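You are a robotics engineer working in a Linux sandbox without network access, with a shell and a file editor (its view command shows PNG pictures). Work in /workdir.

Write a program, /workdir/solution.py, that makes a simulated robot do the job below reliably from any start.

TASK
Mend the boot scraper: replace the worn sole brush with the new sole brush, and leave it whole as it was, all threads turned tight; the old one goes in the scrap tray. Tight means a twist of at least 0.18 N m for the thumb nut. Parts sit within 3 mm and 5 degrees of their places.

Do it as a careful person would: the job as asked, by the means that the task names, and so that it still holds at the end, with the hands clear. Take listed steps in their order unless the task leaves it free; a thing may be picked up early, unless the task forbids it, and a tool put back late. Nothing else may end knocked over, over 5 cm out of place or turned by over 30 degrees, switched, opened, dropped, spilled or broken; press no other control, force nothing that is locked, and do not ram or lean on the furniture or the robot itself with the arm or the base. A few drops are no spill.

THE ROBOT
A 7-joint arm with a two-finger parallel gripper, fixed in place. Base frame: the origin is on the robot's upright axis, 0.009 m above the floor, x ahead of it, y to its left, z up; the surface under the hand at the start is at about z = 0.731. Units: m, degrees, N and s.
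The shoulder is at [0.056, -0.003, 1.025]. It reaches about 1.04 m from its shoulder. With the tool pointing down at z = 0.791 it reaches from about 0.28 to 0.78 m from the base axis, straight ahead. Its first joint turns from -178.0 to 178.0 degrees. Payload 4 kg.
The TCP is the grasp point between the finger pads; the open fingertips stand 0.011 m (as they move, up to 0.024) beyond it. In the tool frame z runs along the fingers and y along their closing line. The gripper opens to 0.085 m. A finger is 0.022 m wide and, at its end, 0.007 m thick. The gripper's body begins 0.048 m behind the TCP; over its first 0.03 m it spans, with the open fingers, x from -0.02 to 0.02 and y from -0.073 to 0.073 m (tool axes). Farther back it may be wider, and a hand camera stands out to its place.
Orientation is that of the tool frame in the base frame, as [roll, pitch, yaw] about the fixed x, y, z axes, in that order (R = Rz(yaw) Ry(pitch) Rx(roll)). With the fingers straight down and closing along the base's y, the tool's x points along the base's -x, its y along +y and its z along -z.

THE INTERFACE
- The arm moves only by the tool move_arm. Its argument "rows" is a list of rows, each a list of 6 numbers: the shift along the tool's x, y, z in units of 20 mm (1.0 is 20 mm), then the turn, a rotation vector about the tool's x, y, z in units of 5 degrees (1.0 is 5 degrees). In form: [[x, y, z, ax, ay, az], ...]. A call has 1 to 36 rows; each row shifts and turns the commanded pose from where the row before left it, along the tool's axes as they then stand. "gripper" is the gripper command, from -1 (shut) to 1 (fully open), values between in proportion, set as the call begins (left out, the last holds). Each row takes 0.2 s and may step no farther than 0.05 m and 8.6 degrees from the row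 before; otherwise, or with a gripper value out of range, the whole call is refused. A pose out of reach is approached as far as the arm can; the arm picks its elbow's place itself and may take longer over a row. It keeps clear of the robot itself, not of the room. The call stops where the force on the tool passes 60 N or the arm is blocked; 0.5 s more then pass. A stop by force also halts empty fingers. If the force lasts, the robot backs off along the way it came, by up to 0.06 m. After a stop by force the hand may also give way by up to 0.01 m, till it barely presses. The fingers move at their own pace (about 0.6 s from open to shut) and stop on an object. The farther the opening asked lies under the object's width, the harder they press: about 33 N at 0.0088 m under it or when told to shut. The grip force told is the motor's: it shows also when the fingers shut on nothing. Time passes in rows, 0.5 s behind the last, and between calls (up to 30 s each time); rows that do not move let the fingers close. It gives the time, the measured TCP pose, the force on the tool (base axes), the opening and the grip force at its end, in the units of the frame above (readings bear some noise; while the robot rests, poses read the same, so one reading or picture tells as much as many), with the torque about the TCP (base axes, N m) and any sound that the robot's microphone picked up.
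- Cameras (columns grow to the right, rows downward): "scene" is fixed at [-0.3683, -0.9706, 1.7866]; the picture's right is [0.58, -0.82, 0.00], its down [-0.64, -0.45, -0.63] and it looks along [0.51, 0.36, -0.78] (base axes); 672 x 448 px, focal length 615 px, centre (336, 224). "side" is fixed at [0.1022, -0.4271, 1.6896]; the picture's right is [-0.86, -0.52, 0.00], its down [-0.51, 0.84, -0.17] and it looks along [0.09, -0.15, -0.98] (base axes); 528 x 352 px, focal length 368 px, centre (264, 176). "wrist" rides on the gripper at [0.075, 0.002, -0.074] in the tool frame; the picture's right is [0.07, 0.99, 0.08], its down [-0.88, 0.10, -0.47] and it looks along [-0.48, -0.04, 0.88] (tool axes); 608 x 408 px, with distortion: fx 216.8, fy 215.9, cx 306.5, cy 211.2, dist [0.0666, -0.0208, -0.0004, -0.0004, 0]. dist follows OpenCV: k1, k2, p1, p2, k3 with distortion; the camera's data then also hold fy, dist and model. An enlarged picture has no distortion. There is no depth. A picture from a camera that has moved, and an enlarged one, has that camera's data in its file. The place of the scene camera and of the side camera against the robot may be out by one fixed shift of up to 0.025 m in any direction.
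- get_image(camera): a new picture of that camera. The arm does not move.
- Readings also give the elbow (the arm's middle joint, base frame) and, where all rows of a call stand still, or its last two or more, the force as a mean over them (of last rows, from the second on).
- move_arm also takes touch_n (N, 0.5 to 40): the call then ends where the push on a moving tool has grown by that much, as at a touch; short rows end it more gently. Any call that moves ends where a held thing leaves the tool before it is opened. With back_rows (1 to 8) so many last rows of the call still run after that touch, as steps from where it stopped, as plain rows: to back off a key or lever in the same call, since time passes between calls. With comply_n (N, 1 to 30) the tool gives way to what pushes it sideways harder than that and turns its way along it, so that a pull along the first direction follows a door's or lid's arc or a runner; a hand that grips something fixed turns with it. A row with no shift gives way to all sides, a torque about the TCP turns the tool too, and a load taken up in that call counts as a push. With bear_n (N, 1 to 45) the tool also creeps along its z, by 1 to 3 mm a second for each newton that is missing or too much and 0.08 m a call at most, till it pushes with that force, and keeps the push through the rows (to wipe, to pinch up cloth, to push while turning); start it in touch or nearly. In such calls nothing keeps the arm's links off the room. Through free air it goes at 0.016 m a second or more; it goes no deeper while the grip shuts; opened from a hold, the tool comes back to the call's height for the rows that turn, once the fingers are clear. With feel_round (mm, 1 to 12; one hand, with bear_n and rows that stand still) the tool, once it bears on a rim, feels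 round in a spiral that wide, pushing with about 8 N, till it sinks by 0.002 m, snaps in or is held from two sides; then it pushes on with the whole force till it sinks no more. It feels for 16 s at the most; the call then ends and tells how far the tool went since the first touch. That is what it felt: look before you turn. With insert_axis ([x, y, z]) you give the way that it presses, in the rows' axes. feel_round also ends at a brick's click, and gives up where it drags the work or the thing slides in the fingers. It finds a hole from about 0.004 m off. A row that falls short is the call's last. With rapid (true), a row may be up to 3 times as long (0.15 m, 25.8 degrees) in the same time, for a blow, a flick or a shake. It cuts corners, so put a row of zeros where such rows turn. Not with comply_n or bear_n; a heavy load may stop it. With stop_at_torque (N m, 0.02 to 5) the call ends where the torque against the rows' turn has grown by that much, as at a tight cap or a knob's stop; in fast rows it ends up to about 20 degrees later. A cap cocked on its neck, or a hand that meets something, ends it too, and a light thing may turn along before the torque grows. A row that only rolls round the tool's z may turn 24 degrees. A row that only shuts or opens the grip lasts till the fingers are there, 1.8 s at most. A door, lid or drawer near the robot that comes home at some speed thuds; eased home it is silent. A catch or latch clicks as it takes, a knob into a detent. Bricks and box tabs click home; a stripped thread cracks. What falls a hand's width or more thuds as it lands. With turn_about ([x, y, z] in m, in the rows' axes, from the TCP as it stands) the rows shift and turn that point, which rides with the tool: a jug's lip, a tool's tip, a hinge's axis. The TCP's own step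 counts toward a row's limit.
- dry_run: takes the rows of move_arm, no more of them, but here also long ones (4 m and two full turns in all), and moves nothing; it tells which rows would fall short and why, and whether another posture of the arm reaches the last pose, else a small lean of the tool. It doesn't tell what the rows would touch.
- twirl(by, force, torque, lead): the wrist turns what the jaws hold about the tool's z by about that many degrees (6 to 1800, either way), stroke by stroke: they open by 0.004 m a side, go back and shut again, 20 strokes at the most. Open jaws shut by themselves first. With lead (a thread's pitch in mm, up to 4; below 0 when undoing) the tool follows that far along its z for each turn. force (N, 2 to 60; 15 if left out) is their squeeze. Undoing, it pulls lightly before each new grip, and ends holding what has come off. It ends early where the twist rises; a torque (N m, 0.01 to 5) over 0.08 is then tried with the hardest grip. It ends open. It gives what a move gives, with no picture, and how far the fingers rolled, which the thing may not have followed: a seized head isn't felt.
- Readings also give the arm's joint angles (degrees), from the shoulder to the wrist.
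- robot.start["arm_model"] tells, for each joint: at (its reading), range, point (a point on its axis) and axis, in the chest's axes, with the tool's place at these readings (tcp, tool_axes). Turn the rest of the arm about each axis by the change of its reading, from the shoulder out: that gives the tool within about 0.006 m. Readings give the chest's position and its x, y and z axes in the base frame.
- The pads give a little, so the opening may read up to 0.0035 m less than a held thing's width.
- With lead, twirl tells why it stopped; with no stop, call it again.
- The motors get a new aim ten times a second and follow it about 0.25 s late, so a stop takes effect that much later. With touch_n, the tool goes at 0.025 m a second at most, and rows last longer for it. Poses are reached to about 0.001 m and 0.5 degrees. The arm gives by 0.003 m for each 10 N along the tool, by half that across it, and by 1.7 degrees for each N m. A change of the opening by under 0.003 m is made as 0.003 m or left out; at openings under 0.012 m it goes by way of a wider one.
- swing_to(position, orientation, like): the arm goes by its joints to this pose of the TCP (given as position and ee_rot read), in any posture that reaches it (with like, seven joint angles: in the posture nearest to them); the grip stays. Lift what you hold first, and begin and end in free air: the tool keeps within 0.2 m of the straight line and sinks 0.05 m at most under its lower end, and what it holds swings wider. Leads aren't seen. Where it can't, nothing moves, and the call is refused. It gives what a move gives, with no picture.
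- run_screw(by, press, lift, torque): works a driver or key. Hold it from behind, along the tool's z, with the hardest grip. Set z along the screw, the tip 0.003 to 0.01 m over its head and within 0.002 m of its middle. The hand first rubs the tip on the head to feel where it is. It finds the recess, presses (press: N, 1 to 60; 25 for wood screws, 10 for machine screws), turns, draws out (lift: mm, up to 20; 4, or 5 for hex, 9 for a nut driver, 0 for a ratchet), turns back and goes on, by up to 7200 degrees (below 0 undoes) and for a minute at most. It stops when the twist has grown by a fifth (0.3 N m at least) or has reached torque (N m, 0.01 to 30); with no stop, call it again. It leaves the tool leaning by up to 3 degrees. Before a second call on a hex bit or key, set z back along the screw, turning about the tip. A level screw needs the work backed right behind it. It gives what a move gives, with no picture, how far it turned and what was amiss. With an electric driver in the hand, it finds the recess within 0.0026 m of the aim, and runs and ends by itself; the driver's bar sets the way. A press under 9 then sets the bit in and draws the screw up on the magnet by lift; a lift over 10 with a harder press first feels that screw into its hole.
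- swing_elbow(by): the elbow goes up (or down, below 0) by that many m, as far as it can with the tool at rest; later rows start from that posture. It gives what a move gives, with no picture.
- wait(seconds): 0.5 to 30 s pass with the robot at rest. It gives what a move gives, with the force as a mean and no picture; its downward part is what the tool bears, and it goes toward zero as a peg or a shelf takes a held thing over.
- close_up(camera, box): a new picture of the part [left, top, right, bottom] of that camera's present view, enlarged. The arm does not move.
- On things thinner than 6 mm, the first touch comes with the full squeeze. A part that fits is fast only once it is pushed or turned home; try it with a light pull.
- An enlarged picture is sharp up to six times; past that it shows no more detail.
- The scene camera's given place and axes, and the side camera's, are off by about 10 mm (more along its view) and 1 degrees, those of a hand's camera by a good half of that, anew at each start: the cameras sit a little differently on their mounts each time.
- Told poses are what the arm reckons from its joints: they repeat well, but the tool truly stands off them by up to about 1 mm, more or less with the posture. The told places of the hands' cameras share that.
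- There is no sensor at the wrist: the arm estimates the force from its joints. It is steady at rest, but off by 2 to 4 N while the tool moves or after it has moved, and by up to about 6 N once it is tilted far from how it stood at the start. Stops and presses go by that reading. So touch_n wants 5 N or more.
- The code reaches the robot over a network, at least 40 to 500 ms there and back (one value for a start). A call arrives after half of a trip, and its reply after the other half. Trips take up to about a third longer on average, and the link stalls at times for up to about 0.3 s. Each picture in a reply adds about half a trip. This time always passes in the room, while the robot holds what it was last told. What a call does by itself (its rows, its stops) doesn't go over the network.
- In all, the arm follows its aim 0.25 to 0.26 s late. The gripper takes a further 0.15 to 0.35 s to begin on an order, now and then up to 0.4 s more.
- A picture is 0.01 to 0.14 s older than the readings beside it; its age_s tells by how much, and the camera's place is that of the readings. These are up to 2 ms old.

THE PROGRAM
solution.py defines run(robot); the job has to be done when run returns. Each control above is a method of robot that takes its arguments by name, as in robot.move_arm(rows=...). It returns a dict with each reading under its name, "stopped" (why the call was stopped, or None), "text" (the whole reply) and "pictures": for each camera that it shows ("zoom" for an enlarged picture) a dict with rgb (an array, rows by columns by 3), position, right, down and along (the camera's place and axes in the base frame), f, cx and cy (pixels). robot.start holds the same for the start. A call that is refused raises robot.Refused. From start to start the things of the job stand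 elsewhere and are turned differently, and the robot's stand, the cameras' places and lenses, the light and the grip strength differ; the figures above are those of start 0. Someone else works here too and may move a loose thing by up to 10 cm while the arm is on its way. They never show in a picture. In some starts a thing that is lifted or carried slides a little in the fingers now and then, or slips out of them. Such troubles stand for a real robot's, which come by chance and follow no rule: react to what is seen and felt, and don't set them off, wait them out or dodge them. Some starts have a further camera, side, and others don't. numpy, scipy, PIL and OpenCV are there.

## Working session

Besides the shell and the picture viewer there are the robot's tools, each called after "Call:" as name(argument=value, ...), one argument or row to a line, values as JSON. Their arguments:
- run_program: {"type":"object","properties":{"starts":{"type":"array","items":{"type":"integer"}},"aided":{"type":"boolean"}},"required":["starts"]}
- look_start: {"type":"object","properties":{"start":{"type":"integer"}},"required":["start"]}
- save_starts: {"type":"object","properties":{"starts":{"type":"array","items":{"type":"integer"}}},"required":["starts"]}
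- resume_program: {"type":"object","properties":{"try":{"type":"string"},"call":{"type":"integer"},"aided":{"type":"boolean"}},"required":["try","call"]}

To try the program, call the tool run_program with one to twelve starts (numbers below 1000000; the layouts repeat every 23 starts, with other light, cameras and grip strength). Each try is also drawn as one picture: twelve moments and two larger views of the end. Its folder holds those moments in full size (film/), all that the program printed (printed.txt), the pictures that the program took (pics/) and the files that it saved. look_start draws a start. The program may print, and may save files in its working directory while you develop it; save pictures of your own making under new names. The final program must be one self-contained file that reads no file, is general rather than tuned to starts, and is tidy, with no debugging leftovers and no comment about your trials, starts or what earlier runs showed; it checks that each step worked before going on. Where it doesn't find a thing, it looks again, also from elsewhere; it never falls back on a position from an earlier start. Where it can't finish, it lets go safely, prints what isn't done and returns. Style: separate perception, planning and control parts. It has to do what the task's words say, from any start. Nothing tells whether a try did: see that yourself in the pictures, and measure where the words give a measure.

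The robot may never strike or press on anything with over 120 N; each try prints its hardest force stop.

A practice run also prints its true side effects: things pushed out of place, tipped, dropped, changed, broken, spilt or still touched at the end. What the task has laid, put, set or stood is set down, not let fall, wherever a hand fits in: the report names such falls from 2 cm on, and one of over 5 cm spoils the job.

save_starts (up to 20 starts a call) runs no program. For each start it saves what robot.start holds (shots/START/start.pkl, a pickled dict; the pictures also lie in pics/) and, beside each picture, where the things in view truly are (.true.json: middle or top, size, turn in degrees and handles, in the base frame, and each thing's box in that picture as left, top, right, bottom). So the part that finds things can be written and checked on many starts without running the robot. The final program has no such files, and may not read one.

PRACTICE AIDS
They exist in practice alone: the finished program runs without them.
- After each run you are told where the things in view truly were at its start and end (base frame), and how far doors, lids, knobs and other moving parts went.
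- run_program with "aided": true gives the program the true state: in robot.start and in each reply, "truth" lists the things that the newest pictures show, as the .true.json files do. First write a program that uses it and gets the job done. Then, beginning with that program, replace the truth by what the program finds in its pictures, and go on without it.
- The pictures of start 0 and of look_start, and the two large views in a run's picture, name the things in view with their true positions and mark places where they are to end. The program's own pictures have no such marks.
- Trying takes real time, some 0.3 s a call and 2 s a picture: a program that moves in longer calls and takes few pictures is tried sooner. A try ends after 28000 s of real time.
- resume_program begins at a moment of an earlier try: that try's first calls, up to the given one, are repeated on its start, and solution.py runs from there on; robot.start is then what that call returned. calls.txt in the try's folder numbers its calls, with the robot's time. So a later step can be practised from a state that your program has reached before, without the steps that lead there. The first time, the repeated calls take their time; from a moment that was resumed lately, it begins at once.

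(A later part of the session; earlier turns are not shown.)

View /workdir/v/a.png

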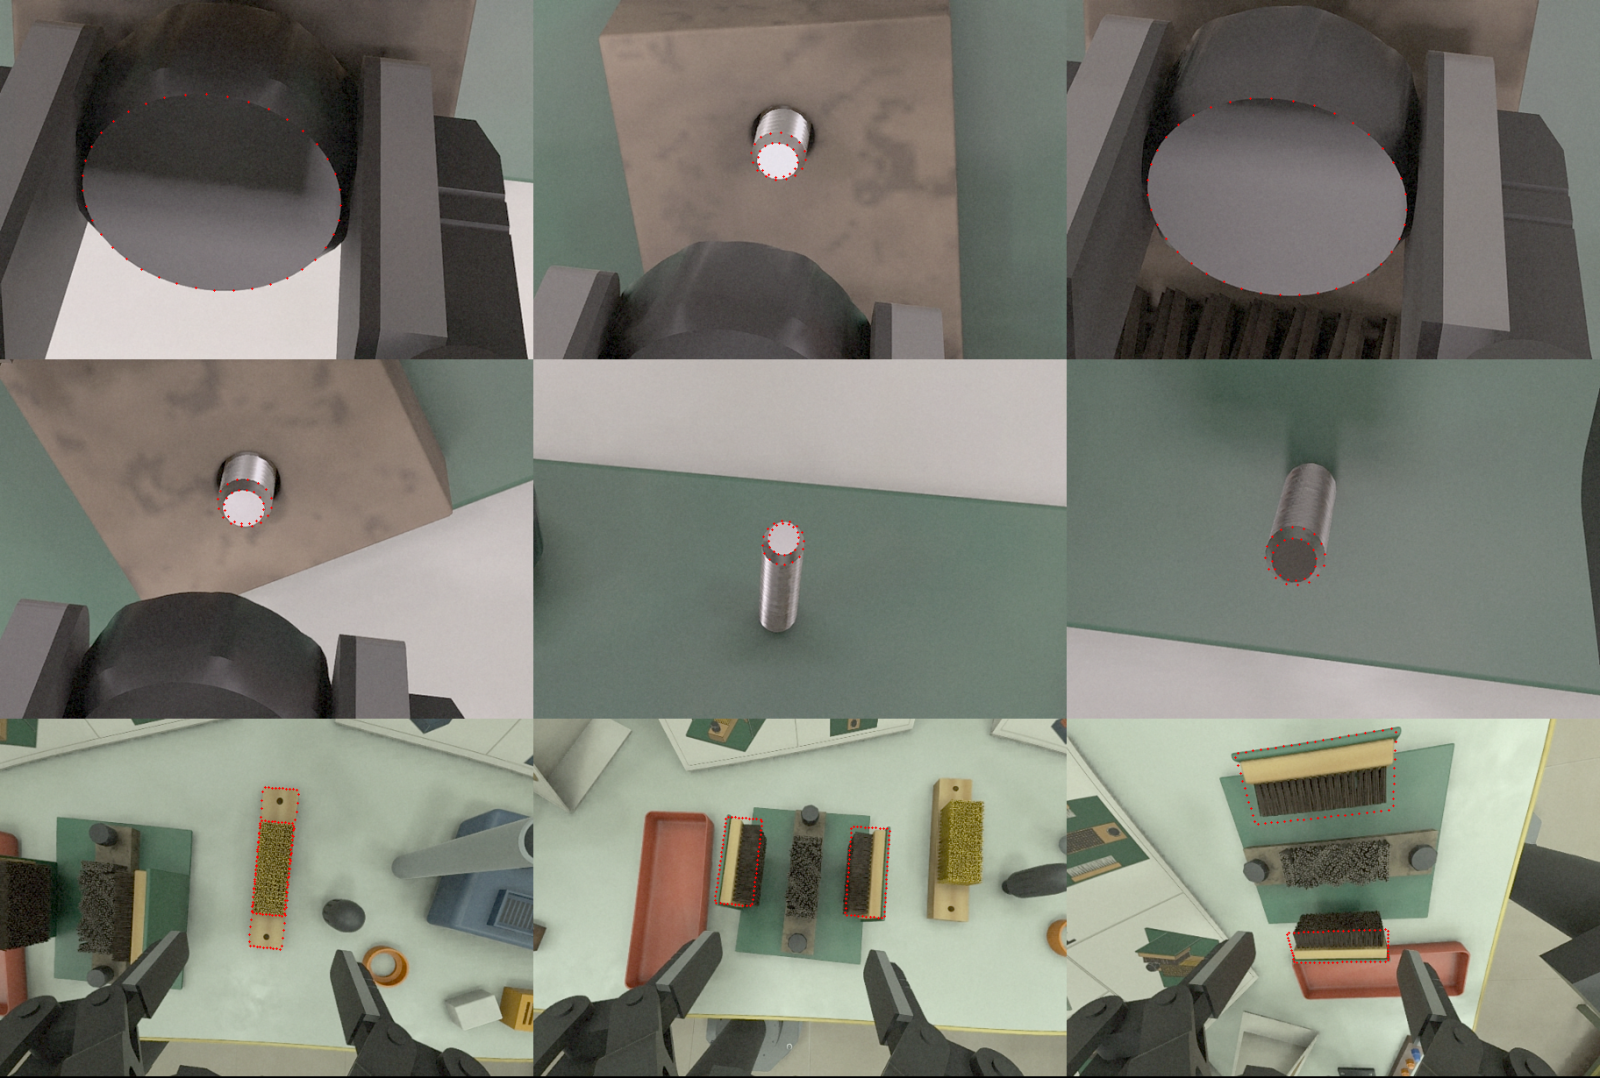

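```bash
cd /workdir && ls && cat src/a_head.py && cat src/b_see.py
```

```text
data.py
devlib.py
e1.py
e2.py
e3.py
e4.py
e5.py
mont.py
pics
runs
shots
solution.py
src
start0
summ.py
t0.py
t1.py
t2.py
t3.py
v
"""Mend the boot scraper: swap its worn sole brush for the new one.

Parts: geometry, perception, planning, control, and the job that uses them.
Lengths are in metres and angles in radians unless a name says degrees.
"""
from dataclasses import dataclass, replace

import cv2
import numpy as np
from scipy.optimize import least_squares
from scipy.spatial.transform import Rotation

# ---------------------------------------------------------------------------
# Geometry
# ---------------------------------------------------------------------------

# Shapes at scale 1; the scale of the set at hand is measured. In a thing's own
# frame x runs along its length, y across it and z up from its foot.
PLATE_HALF = np.array([0.130, 0.105])
PLATE_THICK = 0.008
PLATE_ROUNDING = 0.001
WALL_HALF_LENGTH = 0.057
WALL_INNER = 0.058
WALL_HEIGHT = 0.100
STUD_X = 0.1025
STUD_RADIUS = 0.004
STUD_TIP_RADIUS = 0.0029
STUD_TOP = 0.0355
THREAD_PITCH = 0.00125
BRUSH_HALF = np.array([0.120, 0.026])
WOOD_THICK = 0.018
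BRISTLE_HALF = np.array([0.064, 0.023])
BRUSH_HEIGHT = 0.044
BORE_RADIUS = 0.00493
NUT_RADIUS = 0.0145
NUT_FACE_RADIUS = 0.01303
NUT_HEIGHT = 0.020
TRAY_HALF = np.array([0.145, 0.0525])
TRAY_HEIGHT = 0.028
TRAY_FLOOR = 0.004
USUAL_SCALE = 0.96
USUAL_TABLE_Z = 0.74

UP = np.array([0.0, 0.0, 1.0])


def turn(vector):
    return Rotation.from_rotvec(np.asarray(vector, float)).as_matrix()


def turn_vector(matrix):
    return Rotation.from_matrix(matrix).as_rotvec()


def wrap(angle):
    return (angle + np.pi) % (2 * np.pi) - np.pi


def unit(vectors):
    return vectors / np.maximum(np.linalg.norm(vectors, axis=-1, keepdims=True), 1e-12)


@dataclass(frozen=True)
class Pose:
    """A rigid frame: its origin and, as columns, its axes."""
    p: np.ndarray
    R: np.ndarray

    @staticmethod
    def level(x, y, z, yaw):
        return Pose(np.array([x, y, z], float), turn(yaw * UP))

    @property
    def yaw(self):
        return float(np.arctan2(self.R[1, 0], self.R[0, 0]))

    @property
    def inverse(self):
        return Pose(-self.R.T @ self.p, self.R.T)

    def __mul__(self, other):
        return Pose(self.p + self.R @ other.p, self.R @ other.R)

    def at(self, points):
        return np.asarray(points, float) @ self.R.T + self.p

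    def local(self, points):
        return (np.asarray(points, float) - self.p) @ self.R

    def shifted(self, shift):
        return Pose(self.p + shift, self.R)

    def at_height(self, z):
        return self.shifted((z - self.p[2]) * UP)

    def nudged(self, twist):
        """This frame after a shift and a turn (six numbers) in its own axes."""
        return self * Pose(np.asarray(twist[:3], float), turn(twist[3:]))


IDENTITY = Pose(np.zeros(3), np.eye(3))


# ---------------------------------------------------------------------------
# Perception: pictures
# ---------------------------------------------------------------------------


def ramp(values, low, high):
    return np.clip((values - low) / (high - low), 0.0, 1.0)


def sample(image, pixels):
    """Values of an image on a grid of pixel places; zero outside it."""
    pixels = np.asarray(pixels, np.float32)
    return cv2.remap(image, pixels[..., 0], pixels[..., 1], cv2.INTER_LINEAR)


class View:
    """A picture with its camera; mount corrects the place that the robot tells."""

    def __init__(self, picture, mount=IDENTITY):
        self.rgb = np.asarray(picture["rgb"], np.uint8)
        self.size = np.array(self.rgb.shape[1::-1])
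        axes = np.column_stack([picture[key] for key in ("right", "down", "along")])
        self.told = Pose(np.array(picture["position"], float), turn(turn_vector(axes)))
        self.mount = mount
        self.focal = np.array([picture["f"], picture.get("fy", picture["f"])], float)
        self.centre = np.array([picture["cx"], picture["cy"]], float) - 0.5
        self.dist = np.array(picture.get("dist", np.zeros(5)), float)
        self.clear = np.ones(self.rgb.shape[:2], np.float32)
        self.smooth = cv2.GaussianBlur(self.rgb.astype(np.float32), (0, 0), 0.9)

    @property
    def pose(self):
        return self.told * self.mount

    def pixels(self, camera_points):
        depth = np.maximum(camera_points[..., 2], 1e-3)
        x, y = camera_points[..., 0] / depth, camera_points[..., 1] / depth
        k1, k2, p1, p2, k3 = self.dist
        r2 = np.minimum(x * x + y * y, 3.5)
        gain = 1 + r2 * (k1 + r2 * (k2 + r2 * k3))
        a, b = np.clip(x, -2, 2), np.clip(y, -2, 2)
        bent = [x * gain + 2 * p1 * a * b + p2 * (r2 + 2 * a * a),
                y * gain + 2 * p2 * a * b + p1 * (r2 + 2 * b * b)]
        return np.stack(bent, -1) * self.focal + self.centre

    def project(self, points):
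        return self.pixels(self.pose.local(points))

    def rays(self, pixels):
        lens = np.array([[self.focal[0], 0, self.centre[0]], [0, self.focal[1], self.centre[1]], [0, 0, 1]])
        flat = cv2.undistortPoints(np.array(pixels, float).reshape(-1, 1, 2), lens, self.dist)[:, 0]
        return np.column_stack([flat, np.ones(len(flat))]) @ self.pose.R.T

    def shows(self, points, margin=0.0):
        pixels = self.project(points)
        return np.all((pixels >= margin) & (pixels <= self.size - 1 - margin), axis=-1)

    def onto_level(self, points, z):
        """Where the sight lines through these points meet the level z."""
        rays = points - self.pose.p
        return self.pose.p + rays * ((z - self.pose.p[2]) / rays[..., 2:])

    def pixel_size(self, point):
        return float(self.pose.local(point)[2] / self.focal[0])

    def hide(self, points):
        """Mark what lies behind the hull of these points as unseen."""
        ahead = points[self.pose.local(points)[:, 2] > 0.01]
        if len(ahead) >= 3:
            pixels = np.clip(self.project(ahead), -5000, 5000).astype(np.int32)
            cv2.fillConvexPoly(self.clear, cv2.convexHull(pixels), 0.0)


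# ---------------------------------------------------------------------------
# Perception: finding things roughly, by colour
# ---------------------------------------------------------------------------


def chroma(view):
    logs = np.log(view.smooth + 4)
    return np.stack([logs[..., 0] - logs[..., 1], logs[..., 2] - logs[..., 1]], -1)


def neutral_tint(view):
    """The colour cast of a picture, read from its bright, pale parts."""
    tints, light = chroma(view), view.smooth.min(2)
    pale = tints[light >= np.percentile(light, 70)]
    return np.median(pale, axis=0)


def colour_maps(view, tint):
    """For each kind of surface, how much each pixel looks like it (-1 to 1)."""
    red, blue = np.moveaxis(chroma(view) - tint, -1, 0)
    light = view.smooth.max(2) / np.percentile(view.smooth.max(2), 80)
    warm = ramp(red, 0.04, 0.14) * ramp(red, 0.58, 0.45)
    likeness = {
        "green": ramp(red, -0.09, -0.2) * ramp(blue, 0.16, 0.06) * ramp(light, 0.95, 0.75),
        "red": ramp(red, 0.4, 0.55) * ramp(blue, -0.7, -0.5),
        "wood": warm * ramp(blue, -0.12, -0.24),
        "bristle": warm * ramp(blue, -0.4, -0.62),
    }
    known = view.clear * ramp(light, 0.1, 0.22)
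    return {kind: ((2 * like - 1) * known).astype(np.float32) for kind, like in likeness.items()}


def level_grid(centre, half_cells, step):
    offsets = np.arange(-half_cells, half_cells + 1) * step
    x, y = np.meshgrid(offsets, offsets)
    return np.stack([x, y, np.zeros_like(x)], -1) + centre


def within(x, y, half, grow=0.0):
    return ramp(np.minimum(half[0] - abs(x), half[1] - abs(y)) + grow, -0.002, 0.002)


def around(x, y, half, width):
    return within(x, y, half, width) - within(x, y, half)


def plate_pattern(x, y):
    """Layers of (kind of surface, height, area, weight), as for the others below."""
    corners = within(x, y, PLATE_HALF) * (abs(x) > WALL_HALF_LENGTH + 0.008) * (abs(y) > 0.03)
    return [("green", PLATE_THICK, corners, 0.6),
            ("green", PLATE_THICK, around(x, y, PLATE_HALF, 0.03), -0.4)]


def tray_pattern(x, y):
    return [("red", TRAY_HEIGHT, within(x, y, TRAY_HALF), 0.55),
            ("red", TRAY_HEIGHT, around(x, y, TRAY_HALF, 0.028), -0.45)]


def new_brush_pattern(x, y):
    bristles = within(x, y, BRISTLE_HALF)
    ends = within(x, y, BRUSH_HALF) * (abs(x) > BRISTLE_HALF[0])
    beyond = around(x, y, BRUSH_HALF, 0.018) * (abs(x) > BRISTLE_HALF[0] + 0.015)
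    return [("bristle", BRUSH_HEIGHT, bristles, 0.3), ("wood", WOOD_THICK, ends, 0.35),
            ("wood", WOOD_THICK / 2, beyond, -0.35)]


def match_pattern(view, maps, pattern, scale, centre, span, yaws, step):
    """The level pose within span of centre at which a pattern fits best, and its score."""
    margin = int(0.2 / step)
    grid = level_grid(centre, int(span / step) + margin, step)
    stamp = level_grid(np.zeros(3), margin, step) / scale
    flat, best = {}, (-np.inf, None)
    for yaw in yaws:
        own = stamp @ turn(yaw * UP)
        score = 0.0
        for kind, height, area, weight in pattern(own[..., 0], own[..., 1]):
            if (kind, height) not in flat:
                flat[kind, height] = sample(maps[kind], view.project(grid + scale * height * UP))
            kernel = (area * weight / area.sum()).astype(np.float32)
            score = score + cv2.matchTemplate(flat[kind, height], kernel, cv2.TM_CCORR)
        row, column = np.unravel_index(np.argmax(score), score.shape)
        if score[row, column] > best[0]:
            best = (float(score[row, column]), Pose.level(*grid[row + margin, column + margin], yaw))
    return best[1], best[0]


def find_by_colour(view, tint, pattern, scale, centre, span):
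    """Search for a pattern in any turn, first coarsely and then finely."""
    maps = colour_maps(view, tint)
    pose, _ = match_pattern(view, maps, pattern, scale, centre, span,
                            np.radians(np.arange(0, 180, 6)), 0.006)
    return match_pattern(view, maps, pattern, scale, pose.p, 0.012,
                         pose.yaw + np.radians(np.arange(-5, 6)), 0.002)


# ---------------------------------------------------------------------------
# Perception: placing things finely, by their edges
# ---------------------------------------------------------------------------


@dataclass(frozen=True)
class Outline:
    """Points on a thing's edges and the directions of the edges there.

    Seen from above the edges run anticlockwise. brighter is 1 where the outside
    is brighter than the inside, and 0 where it may be either.
    """
    points: np.ndarray
    along: np.ndarray
    brighter: np.ndarray

    def __add__(self, other):
        return Outline(np.vstack([self.points, other.points]), np.vstack([self.along, other.along]),
                       np.concatenate([self.brighter, other.brighter]))

    def placed(self, pose, scale=1.0):
        return Outline(pose.at(self.points * scale), self.along @ pose.R.T, self.brighter)


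def arc(centre, radius, count=72, middle=0.0, half=np.pi, brighter=0):
    angles = middle + half * ((2 * np.arange(count) + 1) / count - 1)
    outward = np.stack([np.cos(angles), np.sin(angles), np.zeros(count)], -1)
    return Outline(centre + radius * outward, np.cross(UP, outward), np.full(count, brighter))


def line(start, end, count, brighter=0):
    start, end = np.asarray(start, float), np.asarray(end, float)
    shares = (np.arange(count)[:, None] + 0.5) / count
    return Outline(start + shares * (end - start), np.tile(unit(end - start), (count, 1)),
                   np.full(count, brighter))


def nearest_edges(view, outline, reach):
    """Search across an outline (in camera axes) for edges, up to reach pixels away."""
    pixels = view.pixels(outline.points)
    along = unit(view.pixels(outline.points + 1e-4 * outline.along) - pixels)
    normals = np.stack([-along[:, 1], along[:, 0]], -1)
    offsets = np.arange(-int(2 * reach) - 3, int(2 * reach) + 4) / 2
    grid = pixels[:, None] + offsets[None, :, None] * normals[:, None]
    profile = sum(sample(view.smooth, grid + side * along[:, None]) for side in (-1.2, 0, 1.2)) / 3
    rise = profile[:, 4:] - profile[:, :-4]
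    level = (profile[:, 4:] + profile[:, :-4]).mean(-1) / 2
    strength = np.where(outline.brighter[:, None] > 0, np.maximum(rise[..., 0], 0),
                        np.sqrt((rise ** 2).mean(-1)))
    before, peak, after = strength[:, :-2], strength[:, 1:-1], strength[:, 2:]
    offsets = offsets[3:-3]
    contrast = peak / (level[:, 1:-1] + 30)
    merit = np.sqrt(contrast) * np.exp(-0.7 * (offsets / reach) ** 2)
    merit *= (peak >= before) & (peak > after) & (contrast > 0.03)
    pick = np.arange(len(pixels)), merit.argmax(1)
    bend = np.minimum(before[pick] - 2 * peak[pick] + after[pick], -1e-6)
    offset = offsets[pick[1]] + np.clip(0.25 * (before[pick] - after[pick]) / bend, -0.5, 0.5)
    seen = sample(view.clear, grid).min(1) > 0.99
    return pixels + offset[:, None] * normals, normals, seen & (merit[pick] > 0), seen


def fit_edges(views, model, guess, leeway, reaches):
    """Fit numbers so that model(numbers), an outline in camera axes per view, lies on edges.

    leeway says how far each number may plausibly be from its guess. Gives the
    numbers and, per view, which points lie on an edge and which could be seen.
    """
    guess, leeway = np.asarray(guess, float), np.asarray(leeway, float)
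    steps = np.zeros(len(guess))

    def misses(steps, edges):
        outlines = model(guess + steps * leeway)
        return [((view.pixels(outline.points) - places) * normals).sum(1)
                for view, outline, (places, normals, _, _) in zip(views, outlines, edges)]

    def residuals(steps, edges, spread):
        miss = np.concatenate([m[edge[2]] for m, edge in zip(misses(steps, edges), edges)])
        return np.concatenate([np.sign(miss) * np.sqrt(np.log1p((miss / spread) ** 2)), steps])

    for reach in reaches:
        edges = [nearest_edges(view, outline, reach)
                 for view, outline in zip(views, model(guess + steps * leeway))]
        steps = least_squares(residuals, steps, args=(edges, reach / 4), max_nfev=15).x
    on_edge = [edge[2] & (abs(miss) < 1.0) for miss, edge in zip(misses(steps, edges), edges)]
    return guess + steps * leeway, on_edge, [edge[3] for edge in edges]


def seek_outline(view, outline, centre, span, step, count=3):
    """The level shifts of an outline, up to span, that lay it best on the picture's edges."""
    points = view.onto_level(outline.points, centre[2])
    along = unit(view.onto_level(outline.points + 1e-4 * outline.along, centre[2]) - points)
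    cells = np.round((points - centre)[:, :2] / step).astype(int)
    margin, half = int(abs(cells).max()) + 3, int(span / step)
    pixels = view.project(level_grid(centre, half + margin, step))
    blur = max(0.3, 0.5 * step / view.pixel_size(centre))
    flat = np.log(sample(cv2.GaussianBlur(view.smooth, (0, 0), blur), pixels) + 20)
    flat = cv2.GaussianBlur(flat, (0, 0), 0.7)
    seen = cv2.erode(sample(view.clear, pixels), np.ones((9, 9))) > 0.99
    gy, gx = np.gradient(flat, axis=(0, 1))
    field = np.stack([(gx * gx - gy * gy).mean(-1), (2 * gx * gy).mean(-1)], -1)
    field *= (seen / (np.linalg.norm(field, axis=-1) + 0.025 ** 2))[..., None]
    kernel = np.zeros((2 * margin + 1, 2 * margin + 1, 2), np.float32)
    doubled = np.stack([along[:, 1] ** 2 - along[:, 0] ** 2, -2 * along[:, 0] * along[:, 1]], -1)
    np.add.at(kernel, (cells[:, 1] + margin, cells[:, 0] + margin), doubled)
    score = cv2.matchTemplate(field.astype(np.float32), cv2.GaussianBlur(kernel, (0, 0), 0.8), cv2.TM_CCORR)
    shifts = []
    for _ in range(count):
        row, column = np.unravel_index(np.argmax(score), score.shape)
        shifts.append(np.array([column - half, row - half, 0.0]) * step)
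        cv2.circle(score, (int(column), int(row)), 4, -1e9, -1)
    return shifts


def locate(view, shape, guess, span, step, rise=1e-5):
    """Where shape(point), an outline, lies near a guess, and the share of it found there.

    rise is how far the height may be off; the thing's seeming size then settles it.
    """
    camera = view.pose.inverse
    reach = max(3.0, 2.5 * step / view.pixel_size(guess))
    best = (guess, 0.0)
    for shift in seek_outline(view, shape(guess), guess, span, step):
        point, on_edge, seen = fit_edges([view], lambda p: [shape(p).placed(camera)], guess + shift,
                                         [0.02, 0.02, rise], [reach, (reach + 2) / 2, 2.0])
        share = on_edge[0].sum() / max(seen[0].sum(), 0.7 * len(seen[0]))
        if share > best[1]:
            best = (point, float(share))
    return best


# ---------------------------------------------------------------------------
# Perception: the things of this job
# ---------------------------------------------------------------------------


def plate_outline(eye):
    """The silhouette of the scraper's plate from a point in the plate's own frame."""
    (a, b), free = PLATE_HALF, WALL_HALF_LENGTH + 0.01
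    runs = [((a, -b), (a, b), 48), ((a, b), (free, b), 16), ((-free, b), (-a, b), 16)]
    outline = None
    for side in (1, -1):
        for start, end, count in runs:
            start, end = side * np.array([*start, 0.0]), side * np.array([*end, 0.0])
            faces_eye = np.cross(end - start, UP) @ (eye - start) > 0
            height = PLATE_ROUNDING if faces_eye else PLATE_THICK - PLATE_ROUNDING
            edge = line(start + height * UP, end + height * UP, count, brighter=1)
            outline = edge if outline is None else outline + edge
    return outline


def fit_plate(views, guess, scale, rise=1e-5, growth=1e-5):
    """The plate's pose and scale from its edges, or None if too few of them show."""
    outlines = [plate_outline(guess.local(view.pose.p) / scale) for view in views]
    cameras = [view.pose.inverse for view in views]

    def model(numbers):
        pose = Pose.level(*numbers[:4])
        return [outline.placed(camera * pose, numbers[4]) for outline, camera in zip(outlines, cameras)]

    numbers, on_edge, _ = fit_edges(views, model, [*guess.p, guess.yaw, scale],
                                    [0.02, 0.02, rise, 0.2, growth], [9.0, 5.0, 3.0, 2.0])
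    ends = abs(outlines[0].along[:, 1]) > 0.5
    found = np.any(on_edge, axis=0)
    if found[ends].sum() < 18 or found[~ends].sum() < 10:
        return None
    return Pose.level(*numbers[:4]), float(numbers[4])


def find_nut_face(view, guess, scale, span, rise=1e-5):
    """The middle of a thumb nut's flat top, or None."""
    point, share = locate(view, lambda p: arc(p, scale * NUT_FACE_RADIUS, 90), guess, span, 0.0005, rise)
    return point if share > 0.55 else None


def find_held_nut(view, tool, guess, scale):
    """The frame of a gripped nut (origin in its foot), allowing for a slide; or None."""
    top, share = locate(view, lambda p: arc(p, scale * NUT_FACE_RADIUS, 90), guess, 0.008, 0.0004, 0.005)
    camera, face = view.pose.inverse, arc(np.zeros(3), scale * NUT_FACE_RADIUS, 120)

    def face_pose(numbers):
        return Pose(numbers[:3], turn(numbers[3] * tool.R[:, 1]) @ tool.R @ np.diag([1.0, -1.0, -1.0]))

    numbers, on_edge, _ = fit_edges([view], lambda n: [face.placed(camera * face_pose(n))], [*top, 0.0],
                                    [0.003, 0.003, 0.003, 0.1], [10.0, 6.0, 3.0, 2.0])
    if on_edge[0].mean() < 0.5:
        return None
    return face_pose(numbers) * Pose.level(0, 0, -scale * NUT_HEIGHT, 0)


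def find_stud_tip(view, guess, scale):
    """The middle of a stud's chamfered tip, or None."""
    x, y = (view.pose.p - guess)[:2]
    toward = np.arctan2(y, x)
    side = STUD_RADIUS * np.array([-np.sin(toward), np.cos(toward), 0.0])
    shoulder = (STUD_TIP_RADIUS - STUD_RADIUS) * UP
    shape = arc(np.zeros(3), STUD_TIP_RADIUS, 48) + arc(shoulder, STUD_RADIUS, 48)
    for edge in (shoulder + side, shoulder - side):
        shape += line(edge, edge - 0.004 * UP, 6)
    point, share = locate(view, lambda p: shape.placed(Pose(p, np.eye(3)), scale), guess, 0.005, 0.0002)
    return point if share > 0.4 else None


def find_bore(view, guess, scale, span):
    """The middle of a bore in the new brush's top face, or None."""
    point, share = locate(view, lambda p: arc(p, scale * BORE_RADIUS, 48, brighter=1), guess, span, 0.0004)
    return point if share > 0.7 else None


def follow_bristles(before, brush, after, scale):
    """Where a brush is in a later view, from its bristles and its pose in an earlier one."""
    top = scale * (BRUSH_HEIGHT - 0.001)
    corners = np.array([[x, y, 0] for x, y in ((1, 1), (1, -1), (-1, -1), (-1, 1))]) * [*BRISTLE_HALF, 0]
    mask = np.zeros(before.rgb.shape[:2], np.uint8)
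    cv2.fillConvexPoly(mask, before.project(brush.at(0.9 * scale * corners + top * UP)).astype(np.int32), 1)
    sift = cv2.SIFT_create()
    old, old_marks = sift.detectAndCompute(cv2.cvtColor(before.rgb, cv2.COLOR_RGB2GRAY), mask)
    new, new_marks = sift.detectAndCompute(cv2.cvtColor(after.rgb, cv2.COLOR_RGB2GRAY), None)
    if min(len(old), len(new)) < 20:
        return None
    pairs = [best for best, second in cv2.BFMatcher().knnMatch(old_marks, new_marks, k=2)
             if best.distance < 0.75 * second.distance]
    if len(pairs) < 20:
        return None
    rays = before.rays([old[pair.queryIdx].pt for pair in pairs]) @ brush.R
    eye = brush.local(before.pose.p)
    tips = eye + rays * ((top - eye[2]) / rays[:, 2:])
    pixels = np.array([new[pair.trainIdx].pt for pair in pairs])
    unslid = after.pose * before.pose.inverse * brush

    def misses(twist):
        return (after.project(unslid.nudged(twist).at(tips)) - pixels).ravel()

    twist = np.zeros(6)
    for loss, spread in (("soft_l1", 1.0), ("cauchy", 0.5)):
        twist = least_squares(misses, twist, loss=loss, f_scale=spread, x_scale=[1, 1, 1, 15, 15, 15]).x
    agreeing = np.linalg.norm(misses(twist).reshape(-1, 2), axis=1) < 1.2
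    return unslid.nudged(twist) if agreeing.sum() >= 20 else None


def calibrate_mount(sightings):
    """The hand camera's true seat, both nut tops and each sighting's miss.

    A sighting is (view, nut number, a point on the sight line to that nut's top).
    """
    seen = np.array([view.pose.local(point) for view, _, point in sightings])
    tops = [np.median([point for _, nut, point in sightings if nut == n], axis=0) for n in (0, 1)]
    guess = np.concatenate([np.zeros(6), *tops])
    leeway = np.array([0.005] * 3 + [0.01] * 3 + [0.02] * 6)

    def misses(numbers):
        tops = numbers[6:].reshape(2, 3)
        expected = np.array([view.told.nudged(numbers[:6]).local(tops[nut]) for view, nut, _ in sightings])
        return (unit(expected) - unit(seen)) * np.linalg.norm(seen, axis=1, keepdims=True)

    def residuals(steps):
        return np.concatenate([misses(guess + steps * leeway).ravel() / 0.0003, steps])

    numbers = guess + leeway * least_squares(residuals, np.zeros(12), loss="soft_l1", f_scale=1.5).x
    return IDENTITY.nudged(numbers[:6]), numbers[6:].reshape(2, 3), np.linalg.norm(misses(numbers), axis=1)
```

```bash
cd /workdir && cat src/c_plan.py src/d_arm.py src/z_dev.py e5.py data.py mont.py
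```

```text
# ---------------------------------------------------------------------------
# Planning
# ---------------------------------------------------------------------------

FULL_OPENING = 0.085
FINGER_HALF_WIDTH = 0.011


def tool_axes(yaw, lean_degrees=0.0, roll_degrees=0.0):
    """Fingers down with the camera toward yaw; a lean points the fingers that way too."""
    down = turn(yaw * UP) @ np.diag([1.0, -1.0, -1.0])
    return down @ turn([np.radians(roll_degrees), 0, 0]) @ turn([0, np.radians(lean_degrees), 0])


def fingertip_depth(opening):
    """How far the fingertips stand beyond the TCP; they swing out as the jaws shut."""
    sideways = 0.0375 - (FULL_OPENING - opening) / 2
    return float(np.sqrt(0.057 ** 2 - sideways ** 2) - 0.032)


class Planner:
    """Chooses tool poses that the arm reaches."""

    def __init__(self, start):
        model = start["arm_model"]
        chest = Pose(np.array(start["chest position"], float), np.array(start["chest axes"], float).T)
        joints = chest.at(model["point"])
        tool = read_pose(start)
        self.shoulder = np.array([*joints[0][:2], joints[1][2]])
        self.wrist = tool.local(joints[5])
        self.stretch = np.linalg.norm(joints[3] - joints[1]) + np.linalg.norm(joints[5] - joints[3])
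        self.camera = tool.inverse * View(start["pictures"]["wrist"]).told

    def bearing(self, point):
        x, y = (point - self.shoulder)[:2]
        return float(np.arctan2(y, x))

    def outward(self, pose):
        """The same place of a thing with two like ends, with its x away from the robot."""
        if np.cos(pose.yaw - self.bearing(pose.p)) >= 0:
            return pose
        return pose * Pose.level(0, 0, 0, np.pi)

    def spare(self, tool):
        """How much farther the arm could stretch at this tool pose."""
        return float(self.stretch - np.linalg.norm(tool.at(self.wrist) - self.shoulder))

    def drawn_in(self, tool, spare=0.02):
        """The pose moved toward the robot as far as reach demands."""
        arm = tool.at(self.wrist) - self.shoulder
        allowed = np.sqrt(max((self.stretch - spare) ** 2 - arm[2] ** 2, 0.01))
        level = arm * (1 - UP)
        return tool.shifted(-unit(level) * max(np.linalg.norm(level) - allowed, 0.0))

    def gaze(self, point, axes, distance, lowest):
        """A tool pose from which the hand camera sees a point clear of the fingers."""
        sight = self.camera.at(distance * unit(np.array([0.0, -0.17, 1.0])))
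        tool = Pose(point - axes @ sight, axes)
        return self.drawn_in(tool.at_height(max(tool.p[2], lowest)))

    def overview(self, point, swing_degrees=0.0):
        axes = tool_axes(self.bearing(point) + np.radians(swing_degrees), 20)
        return self.gaze(point, axes, 0.42, point[2] + 0.3)

    def calibration_poses(self, plate):
        """Views of the scraper with the hand turned and leant in different ways."""
        middle, lowest = plate.at([0, 0, BRUSH_HEIGHT]), plate.p[2] + WALL_HEIGHT + 0.055
        ahead = self.bearing(middle)
        ahead += np.clip(wrap(plate.yaw - ahead), -0.5, 0.5)
        views = [(0, 35, 0.28), (-85, 25, 0.23), (-100, 0, 0.22), (0, 0, 0.27), (100, 0, 0.22), (85, 25, 0.23)]
        return [self.gaze(middle, tool_axes(ahead + np.radians(swing), lean), distance, lowest)
                for swing, lean, distance in views]


# ---------------------------------------------------------------------------
# Control
# ---------------------------------------------------------------------------

STILL = [0.0] * 6


class Failed(Exception):
    """A step did not work out."""


def read_pose(reply):
    return Pose(np.array(reply["position"], float),
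                Rotation.from_euler("xyz", reply["ee_rot"], degrees=True).as_matrix())


def row_between(before, after):
    step = before.inverse * after
    return [*map(float, step.p / 0.02), *map(float, np.degrees(turn_vector(step.R)) / 5)]


def grip_command(opening):
    return float(np.clip(2 * opening / FULL_OPENING - 1, -1, 1))


class Arm:
    """Moves the robot and takes its pictures."""

    def __init__(self, robot, planner):
        self.robot, self.planner = robot, planner
        self.reading = robot.start
        self.mount = IDENTITY
        self.lens = View(robot.start["pictures"]["wrist"])

    @property
    def pose(self):
        return read_pose(self.reading)

    @property
    def opening(self):
        return float(self.reading["grip_width"])

    @property
    def force(self):
        return np.array(self.reading.get("mean force", self.reading["ft_force"]), float)

    def run_rows(self, rows, **options):
        """Run any number of rows; gives why they were stopped, or None."""
        for first in range(0, len(rows), 36):
            self.reading = self.robot.move_arm(rows=rows[first:first + 36], **options)
            if self.reading["stopped"]:
                return self.reading["stopped"]
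        return None

    def wrist_turn(self, target):
        """The turn about the upright toward a target that keeps the last joint in its range."""
        here, bearing = self.pose, self.planner.bearing
        last_joint = np.radians(self.reading["joint angles"][-1])
        wound = last_joint + wrap(here.yaw - bearing(here.p) - last_joint)
        return wrap(target.yaw - bearing(target.p)) - wound + wrap(bearing(target.p) - bearing(here.p))

    def move(self, target, step=0.035, **options):
        """Go straight to a pose; gives why the move was stopped, or None."""
        here = self.pose
        swing = self.wrist_turn(target)
        if abs(wrap(swing)) < 0.2:
            swing = wrap(swing)
        lean = turn_vector(here.R.T @ turn(-swing * UP) @ target.R)
        degrees = np.degrees(np.hypot(swing, np.linalg.norm(lean)))
        count = int(max(np.linalg.norm(target.p - here.p) / step, degrees / 7)) + 1
        paces = np.ones(count) if count < 3 else np.array([0.5, *np.ones(count - 1), 0.5])
        path = [here]
        for share in np.cumsum(paces) / paces.sum():
            axes = turn(share * swing * UP) @ here.R @ turn(share * lean)
            path.append(self.planner.drawn_in(Pose(here.p + share * (target.p - here.p), axes), 0.003))
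        return self.run_rows([row_between(a, b) for a, b in zip(path, path[1:])], **options)

    def go(self, target, **options):
        """A move through free air."""
        stopped = self.move(target, **options)
        if stopped or np.linalg.norm(self.pose.p - target.p) > 0.01:
            raise Failed(f"the arm did not get to its pose ({stopped or 'out of reach'})")

    def look(self):
        return View(self.robot.get_image(camera="wrist")["pictures"]["wrist"], self.mount)

    def zoom(self, point, radius):
        """An enlarged hand picture round a point, or None if the point is out of view."""
        lens = self.lens
        lens.told, lens.mount = self.pose * self.planner.camera, self.mount
        if not lens.shows(point, 6):
            return None
        rim = lens.project(arc(point, radius, 12).points)
        low, high = rim.min(0), rim.max(0)
        half = lens.size * np.clip(((high - low) / lens.size).max(), 1 / 6, 0.9) / 2
        middle = np.clip((low + high) / 2, half, lens.size - half)
        box = [int(round(edge)) for edge in (*(middle - half), *(middle + half))]
        return View(self.robot.close_up(camera="wrist", box=box)["pictures"]["zoom"], self.mount)



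# ---- development wrapper ----
import pickle as _pk, time as _time, traceback as _tb, sys as _sys
_run = run
class _Proxy:
    def __init__(s, robot):
        s._r = robot; s.start = robot.start; s.Refused = robot.Refused; s._log = [('start', {}, robot.start, '')]; s._t0=_time.time(); s._f=open('trace.txt','w')
    def __getattr__(s, name):
        f = getattr(s._r, name)
        def g(**kw):
            where = '/'.join(fr.name for fr in _tb.extract_stack()[:-1] if fr.filename.endswith('solution.py') and fr.name not in ('run','run_rows','<listcomp>','attempt'))
            r = f(**kw); s._log.append((name, kw, r, where))
            k = {a: (len(b) if a == 'rows' else round(b,3) if isinstance(b,float) else b) for a, b in kw.items()}
            t = '%d w%.0f %s %s %s' % (len(s._log) - 1, _time.time()-s._t0, where, name, k)
            if 'position' in r: t += ' t%s %s %s F%s M%s w%s g%s j%s %s' % (r['time_s'], r['position'], r['ee_rot'], r.get('mean force',r['ft_force']), r['moment'], r['grip_width'], r['grasp_force'], [round(x) for x in r['joint angles']], (r['stopped'] or '')[:70])
            ex=[l for l in r['text'].split('\n') if l.split(':')[0] not in ('time_s','position','ee_rot','ft_force','moment','grip_width','grasp_force','joint angles','elbow','chest position','chest axes','mean force','taken') and not l.startswith(('joints allow','stopped')) and 'times; it has' not in l]
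            if ex: t+=' EXTRA '+str(ex)
            s._f.write(t + '\n'); s._f.flush()
            return r
        return g
class _Tee:
    def __init__(s,f): s.f=f; s.o=_sys.stdout
    def write(s,t): s.f.write(t); s.o.write(t)
    def flush(s): s.o.flush()
def dbg(*a):
    _P._f.write('## '+' '.join(str(np.round(x,4).tolist()) if isinstance(x,(np.ndarray,float)) else str(x) for x in a)+'\n')
def run(robot):
    global _P
    _P = _Proxy(robot); _sys.stdout=_Tee(_P._f)
    try:
        _run(_P)
    finally:
        _sys.stdout=_sys.stdout.o
        for n, kw, r, w in _P._log:
            for p in (r.get('pictures') or {}).values():
                p['rgb'] = cv2.imencode('.png', np.asarray(p['rgb']))[1]
        _pk.dump(_P._log, open('log.pkl', 'wb')); print('wall %.0f s, %d calls' % (_time.time()-_P._t0, len(_P._log)))
def run(robot):
    pl=Planner(robot.start); arm=Arm(robot,pl)
    v=View(robot.start['pictures']['scene'])
    c=v.onto_level(v.pose.at([0,0,1.]),USUAL_TABLE_Z)
    P,sc=find_by_colour(v,neutral_tint(v),plate_pattern,USUAL_SCALE,c,0.6)
    arm.go(pl.overview(P.p)); v=arm.look(); tint=neutral_tint(v)
    P,sc=find_by_colour(v,tint,plate_pattern,USUAL_SCALE,P.p,0.2); P=pl.outward(P)
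    B,sb=find_by_colour(v,tint,new_brush_pattern,USUAL_SCALE,P.p,0.45); B=pl.outward(B)
    T,st=find_by_colour(v,tint,tray_pattern,USUAL_SCALE,P.p,0.45)
    dbg('scores',sc,sb,st)
    tops=[P.at(USUAL_SCALE*np.array([s*STUD_X,0,PLATE_THICK+WOOD_THICK+NUT_HEIGHT])) for s in(-1,1)]
    S=[]
    for i,pose in enumerate(pl.calibration_poses(P)):
        arm.go(pose)
        for n in (0,1):
            z=arm.zoom(tops[n],0.042)
            p=None if z is None else find_nut_face(z,tops[n],USUAL_SCALE,0.028,0.02)
            dbg(i,n,p)
            if p is not None: S.append((z,n,p))
        if i in(0,2,4): arm.look()
    arm.mount,tops,err=calibrate_mount(S)
    dbg(arm.mount.p,np.degrees(turn_vector(arm.mount.R)),tops,err)
    arm.go(pl.gaze(B.p,tool_axes(B.yaw,25),0.28,B.p[2]+0.19))
    v=arm.look(); B,sb=find_by_colour(v,tint,new_brush_pattern,USUAL_SCALE,B.p,0.12); B=pl.outward(B); dbg(sb)
    for s in (-1,1): arm.zoom(B.at(USUAL_SCALE*np.array([s*STUD_X,0,WOOD_THICK])),0.035)
import pickle, json, glob, numpy as np
def starts(): return sorted(int(p.split('/')[-1]) for p in glob.glob('shots/*'))
def load(s):
    st=pickle.load(open(f'shots/{s}/start.pkl','rb'))
    T=json.load(open(f'shots/{s}/pics/000_scene.true.json'))['things']
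    return st,T
def get(T,n): return [t for t in T if t['name']==n and 'centre' in t]
import cv2
def log(d):
    L=pickle.load(open(d+'/log.pkl','rb'))
    for n,kw,r,w in L:
        for p in (r.get('pictures') or {}).values():
            if p['rgb'].ndim<3: p['rgb']=cv2.imdecode(p['rgb'],1)
    return L
def pic(e): return list(e[2]['pictures'].values())[0]
def truth(e,n):
    t=e[2].get('truth') or []
    if isinstance(t,dict): t=t['things']
    return get(t,n)
import sys, cv2, numpy as np
def mont(ims, cols, out, w=None):
    H=max(i.shape[0] for i in ims); W=max(i.shape[1] for i in ims)
    rows=(len(ims)+cols-1)//cols
    M=np.zeros((rows*H,cols*W,3),np.uint8)
    for k,i in enumerate(ims):
        M[k//cols*H:k//cols*H+i.shape[0],k%cols*W:k%cols*W+i.shape[1]]=i
    if w: M=cv2.resize(M,(w,int(M.shape[0]*w/M.shape[1])),interpolation=cv2.INTER_AREA)
    cv2.imwrite(out,M)
if __name__=='__main__':
    out=sys.argv[1]; cols=int(sys.argv[2]); ims=[]
    for f in sys.argv[3:]:
        i=cv2.imread(f); cv2.putText(i,f[-32:],(4,14),0,0.5,(0,255,255),1); ims.append(i)
    mont(ims,cols,out)
```

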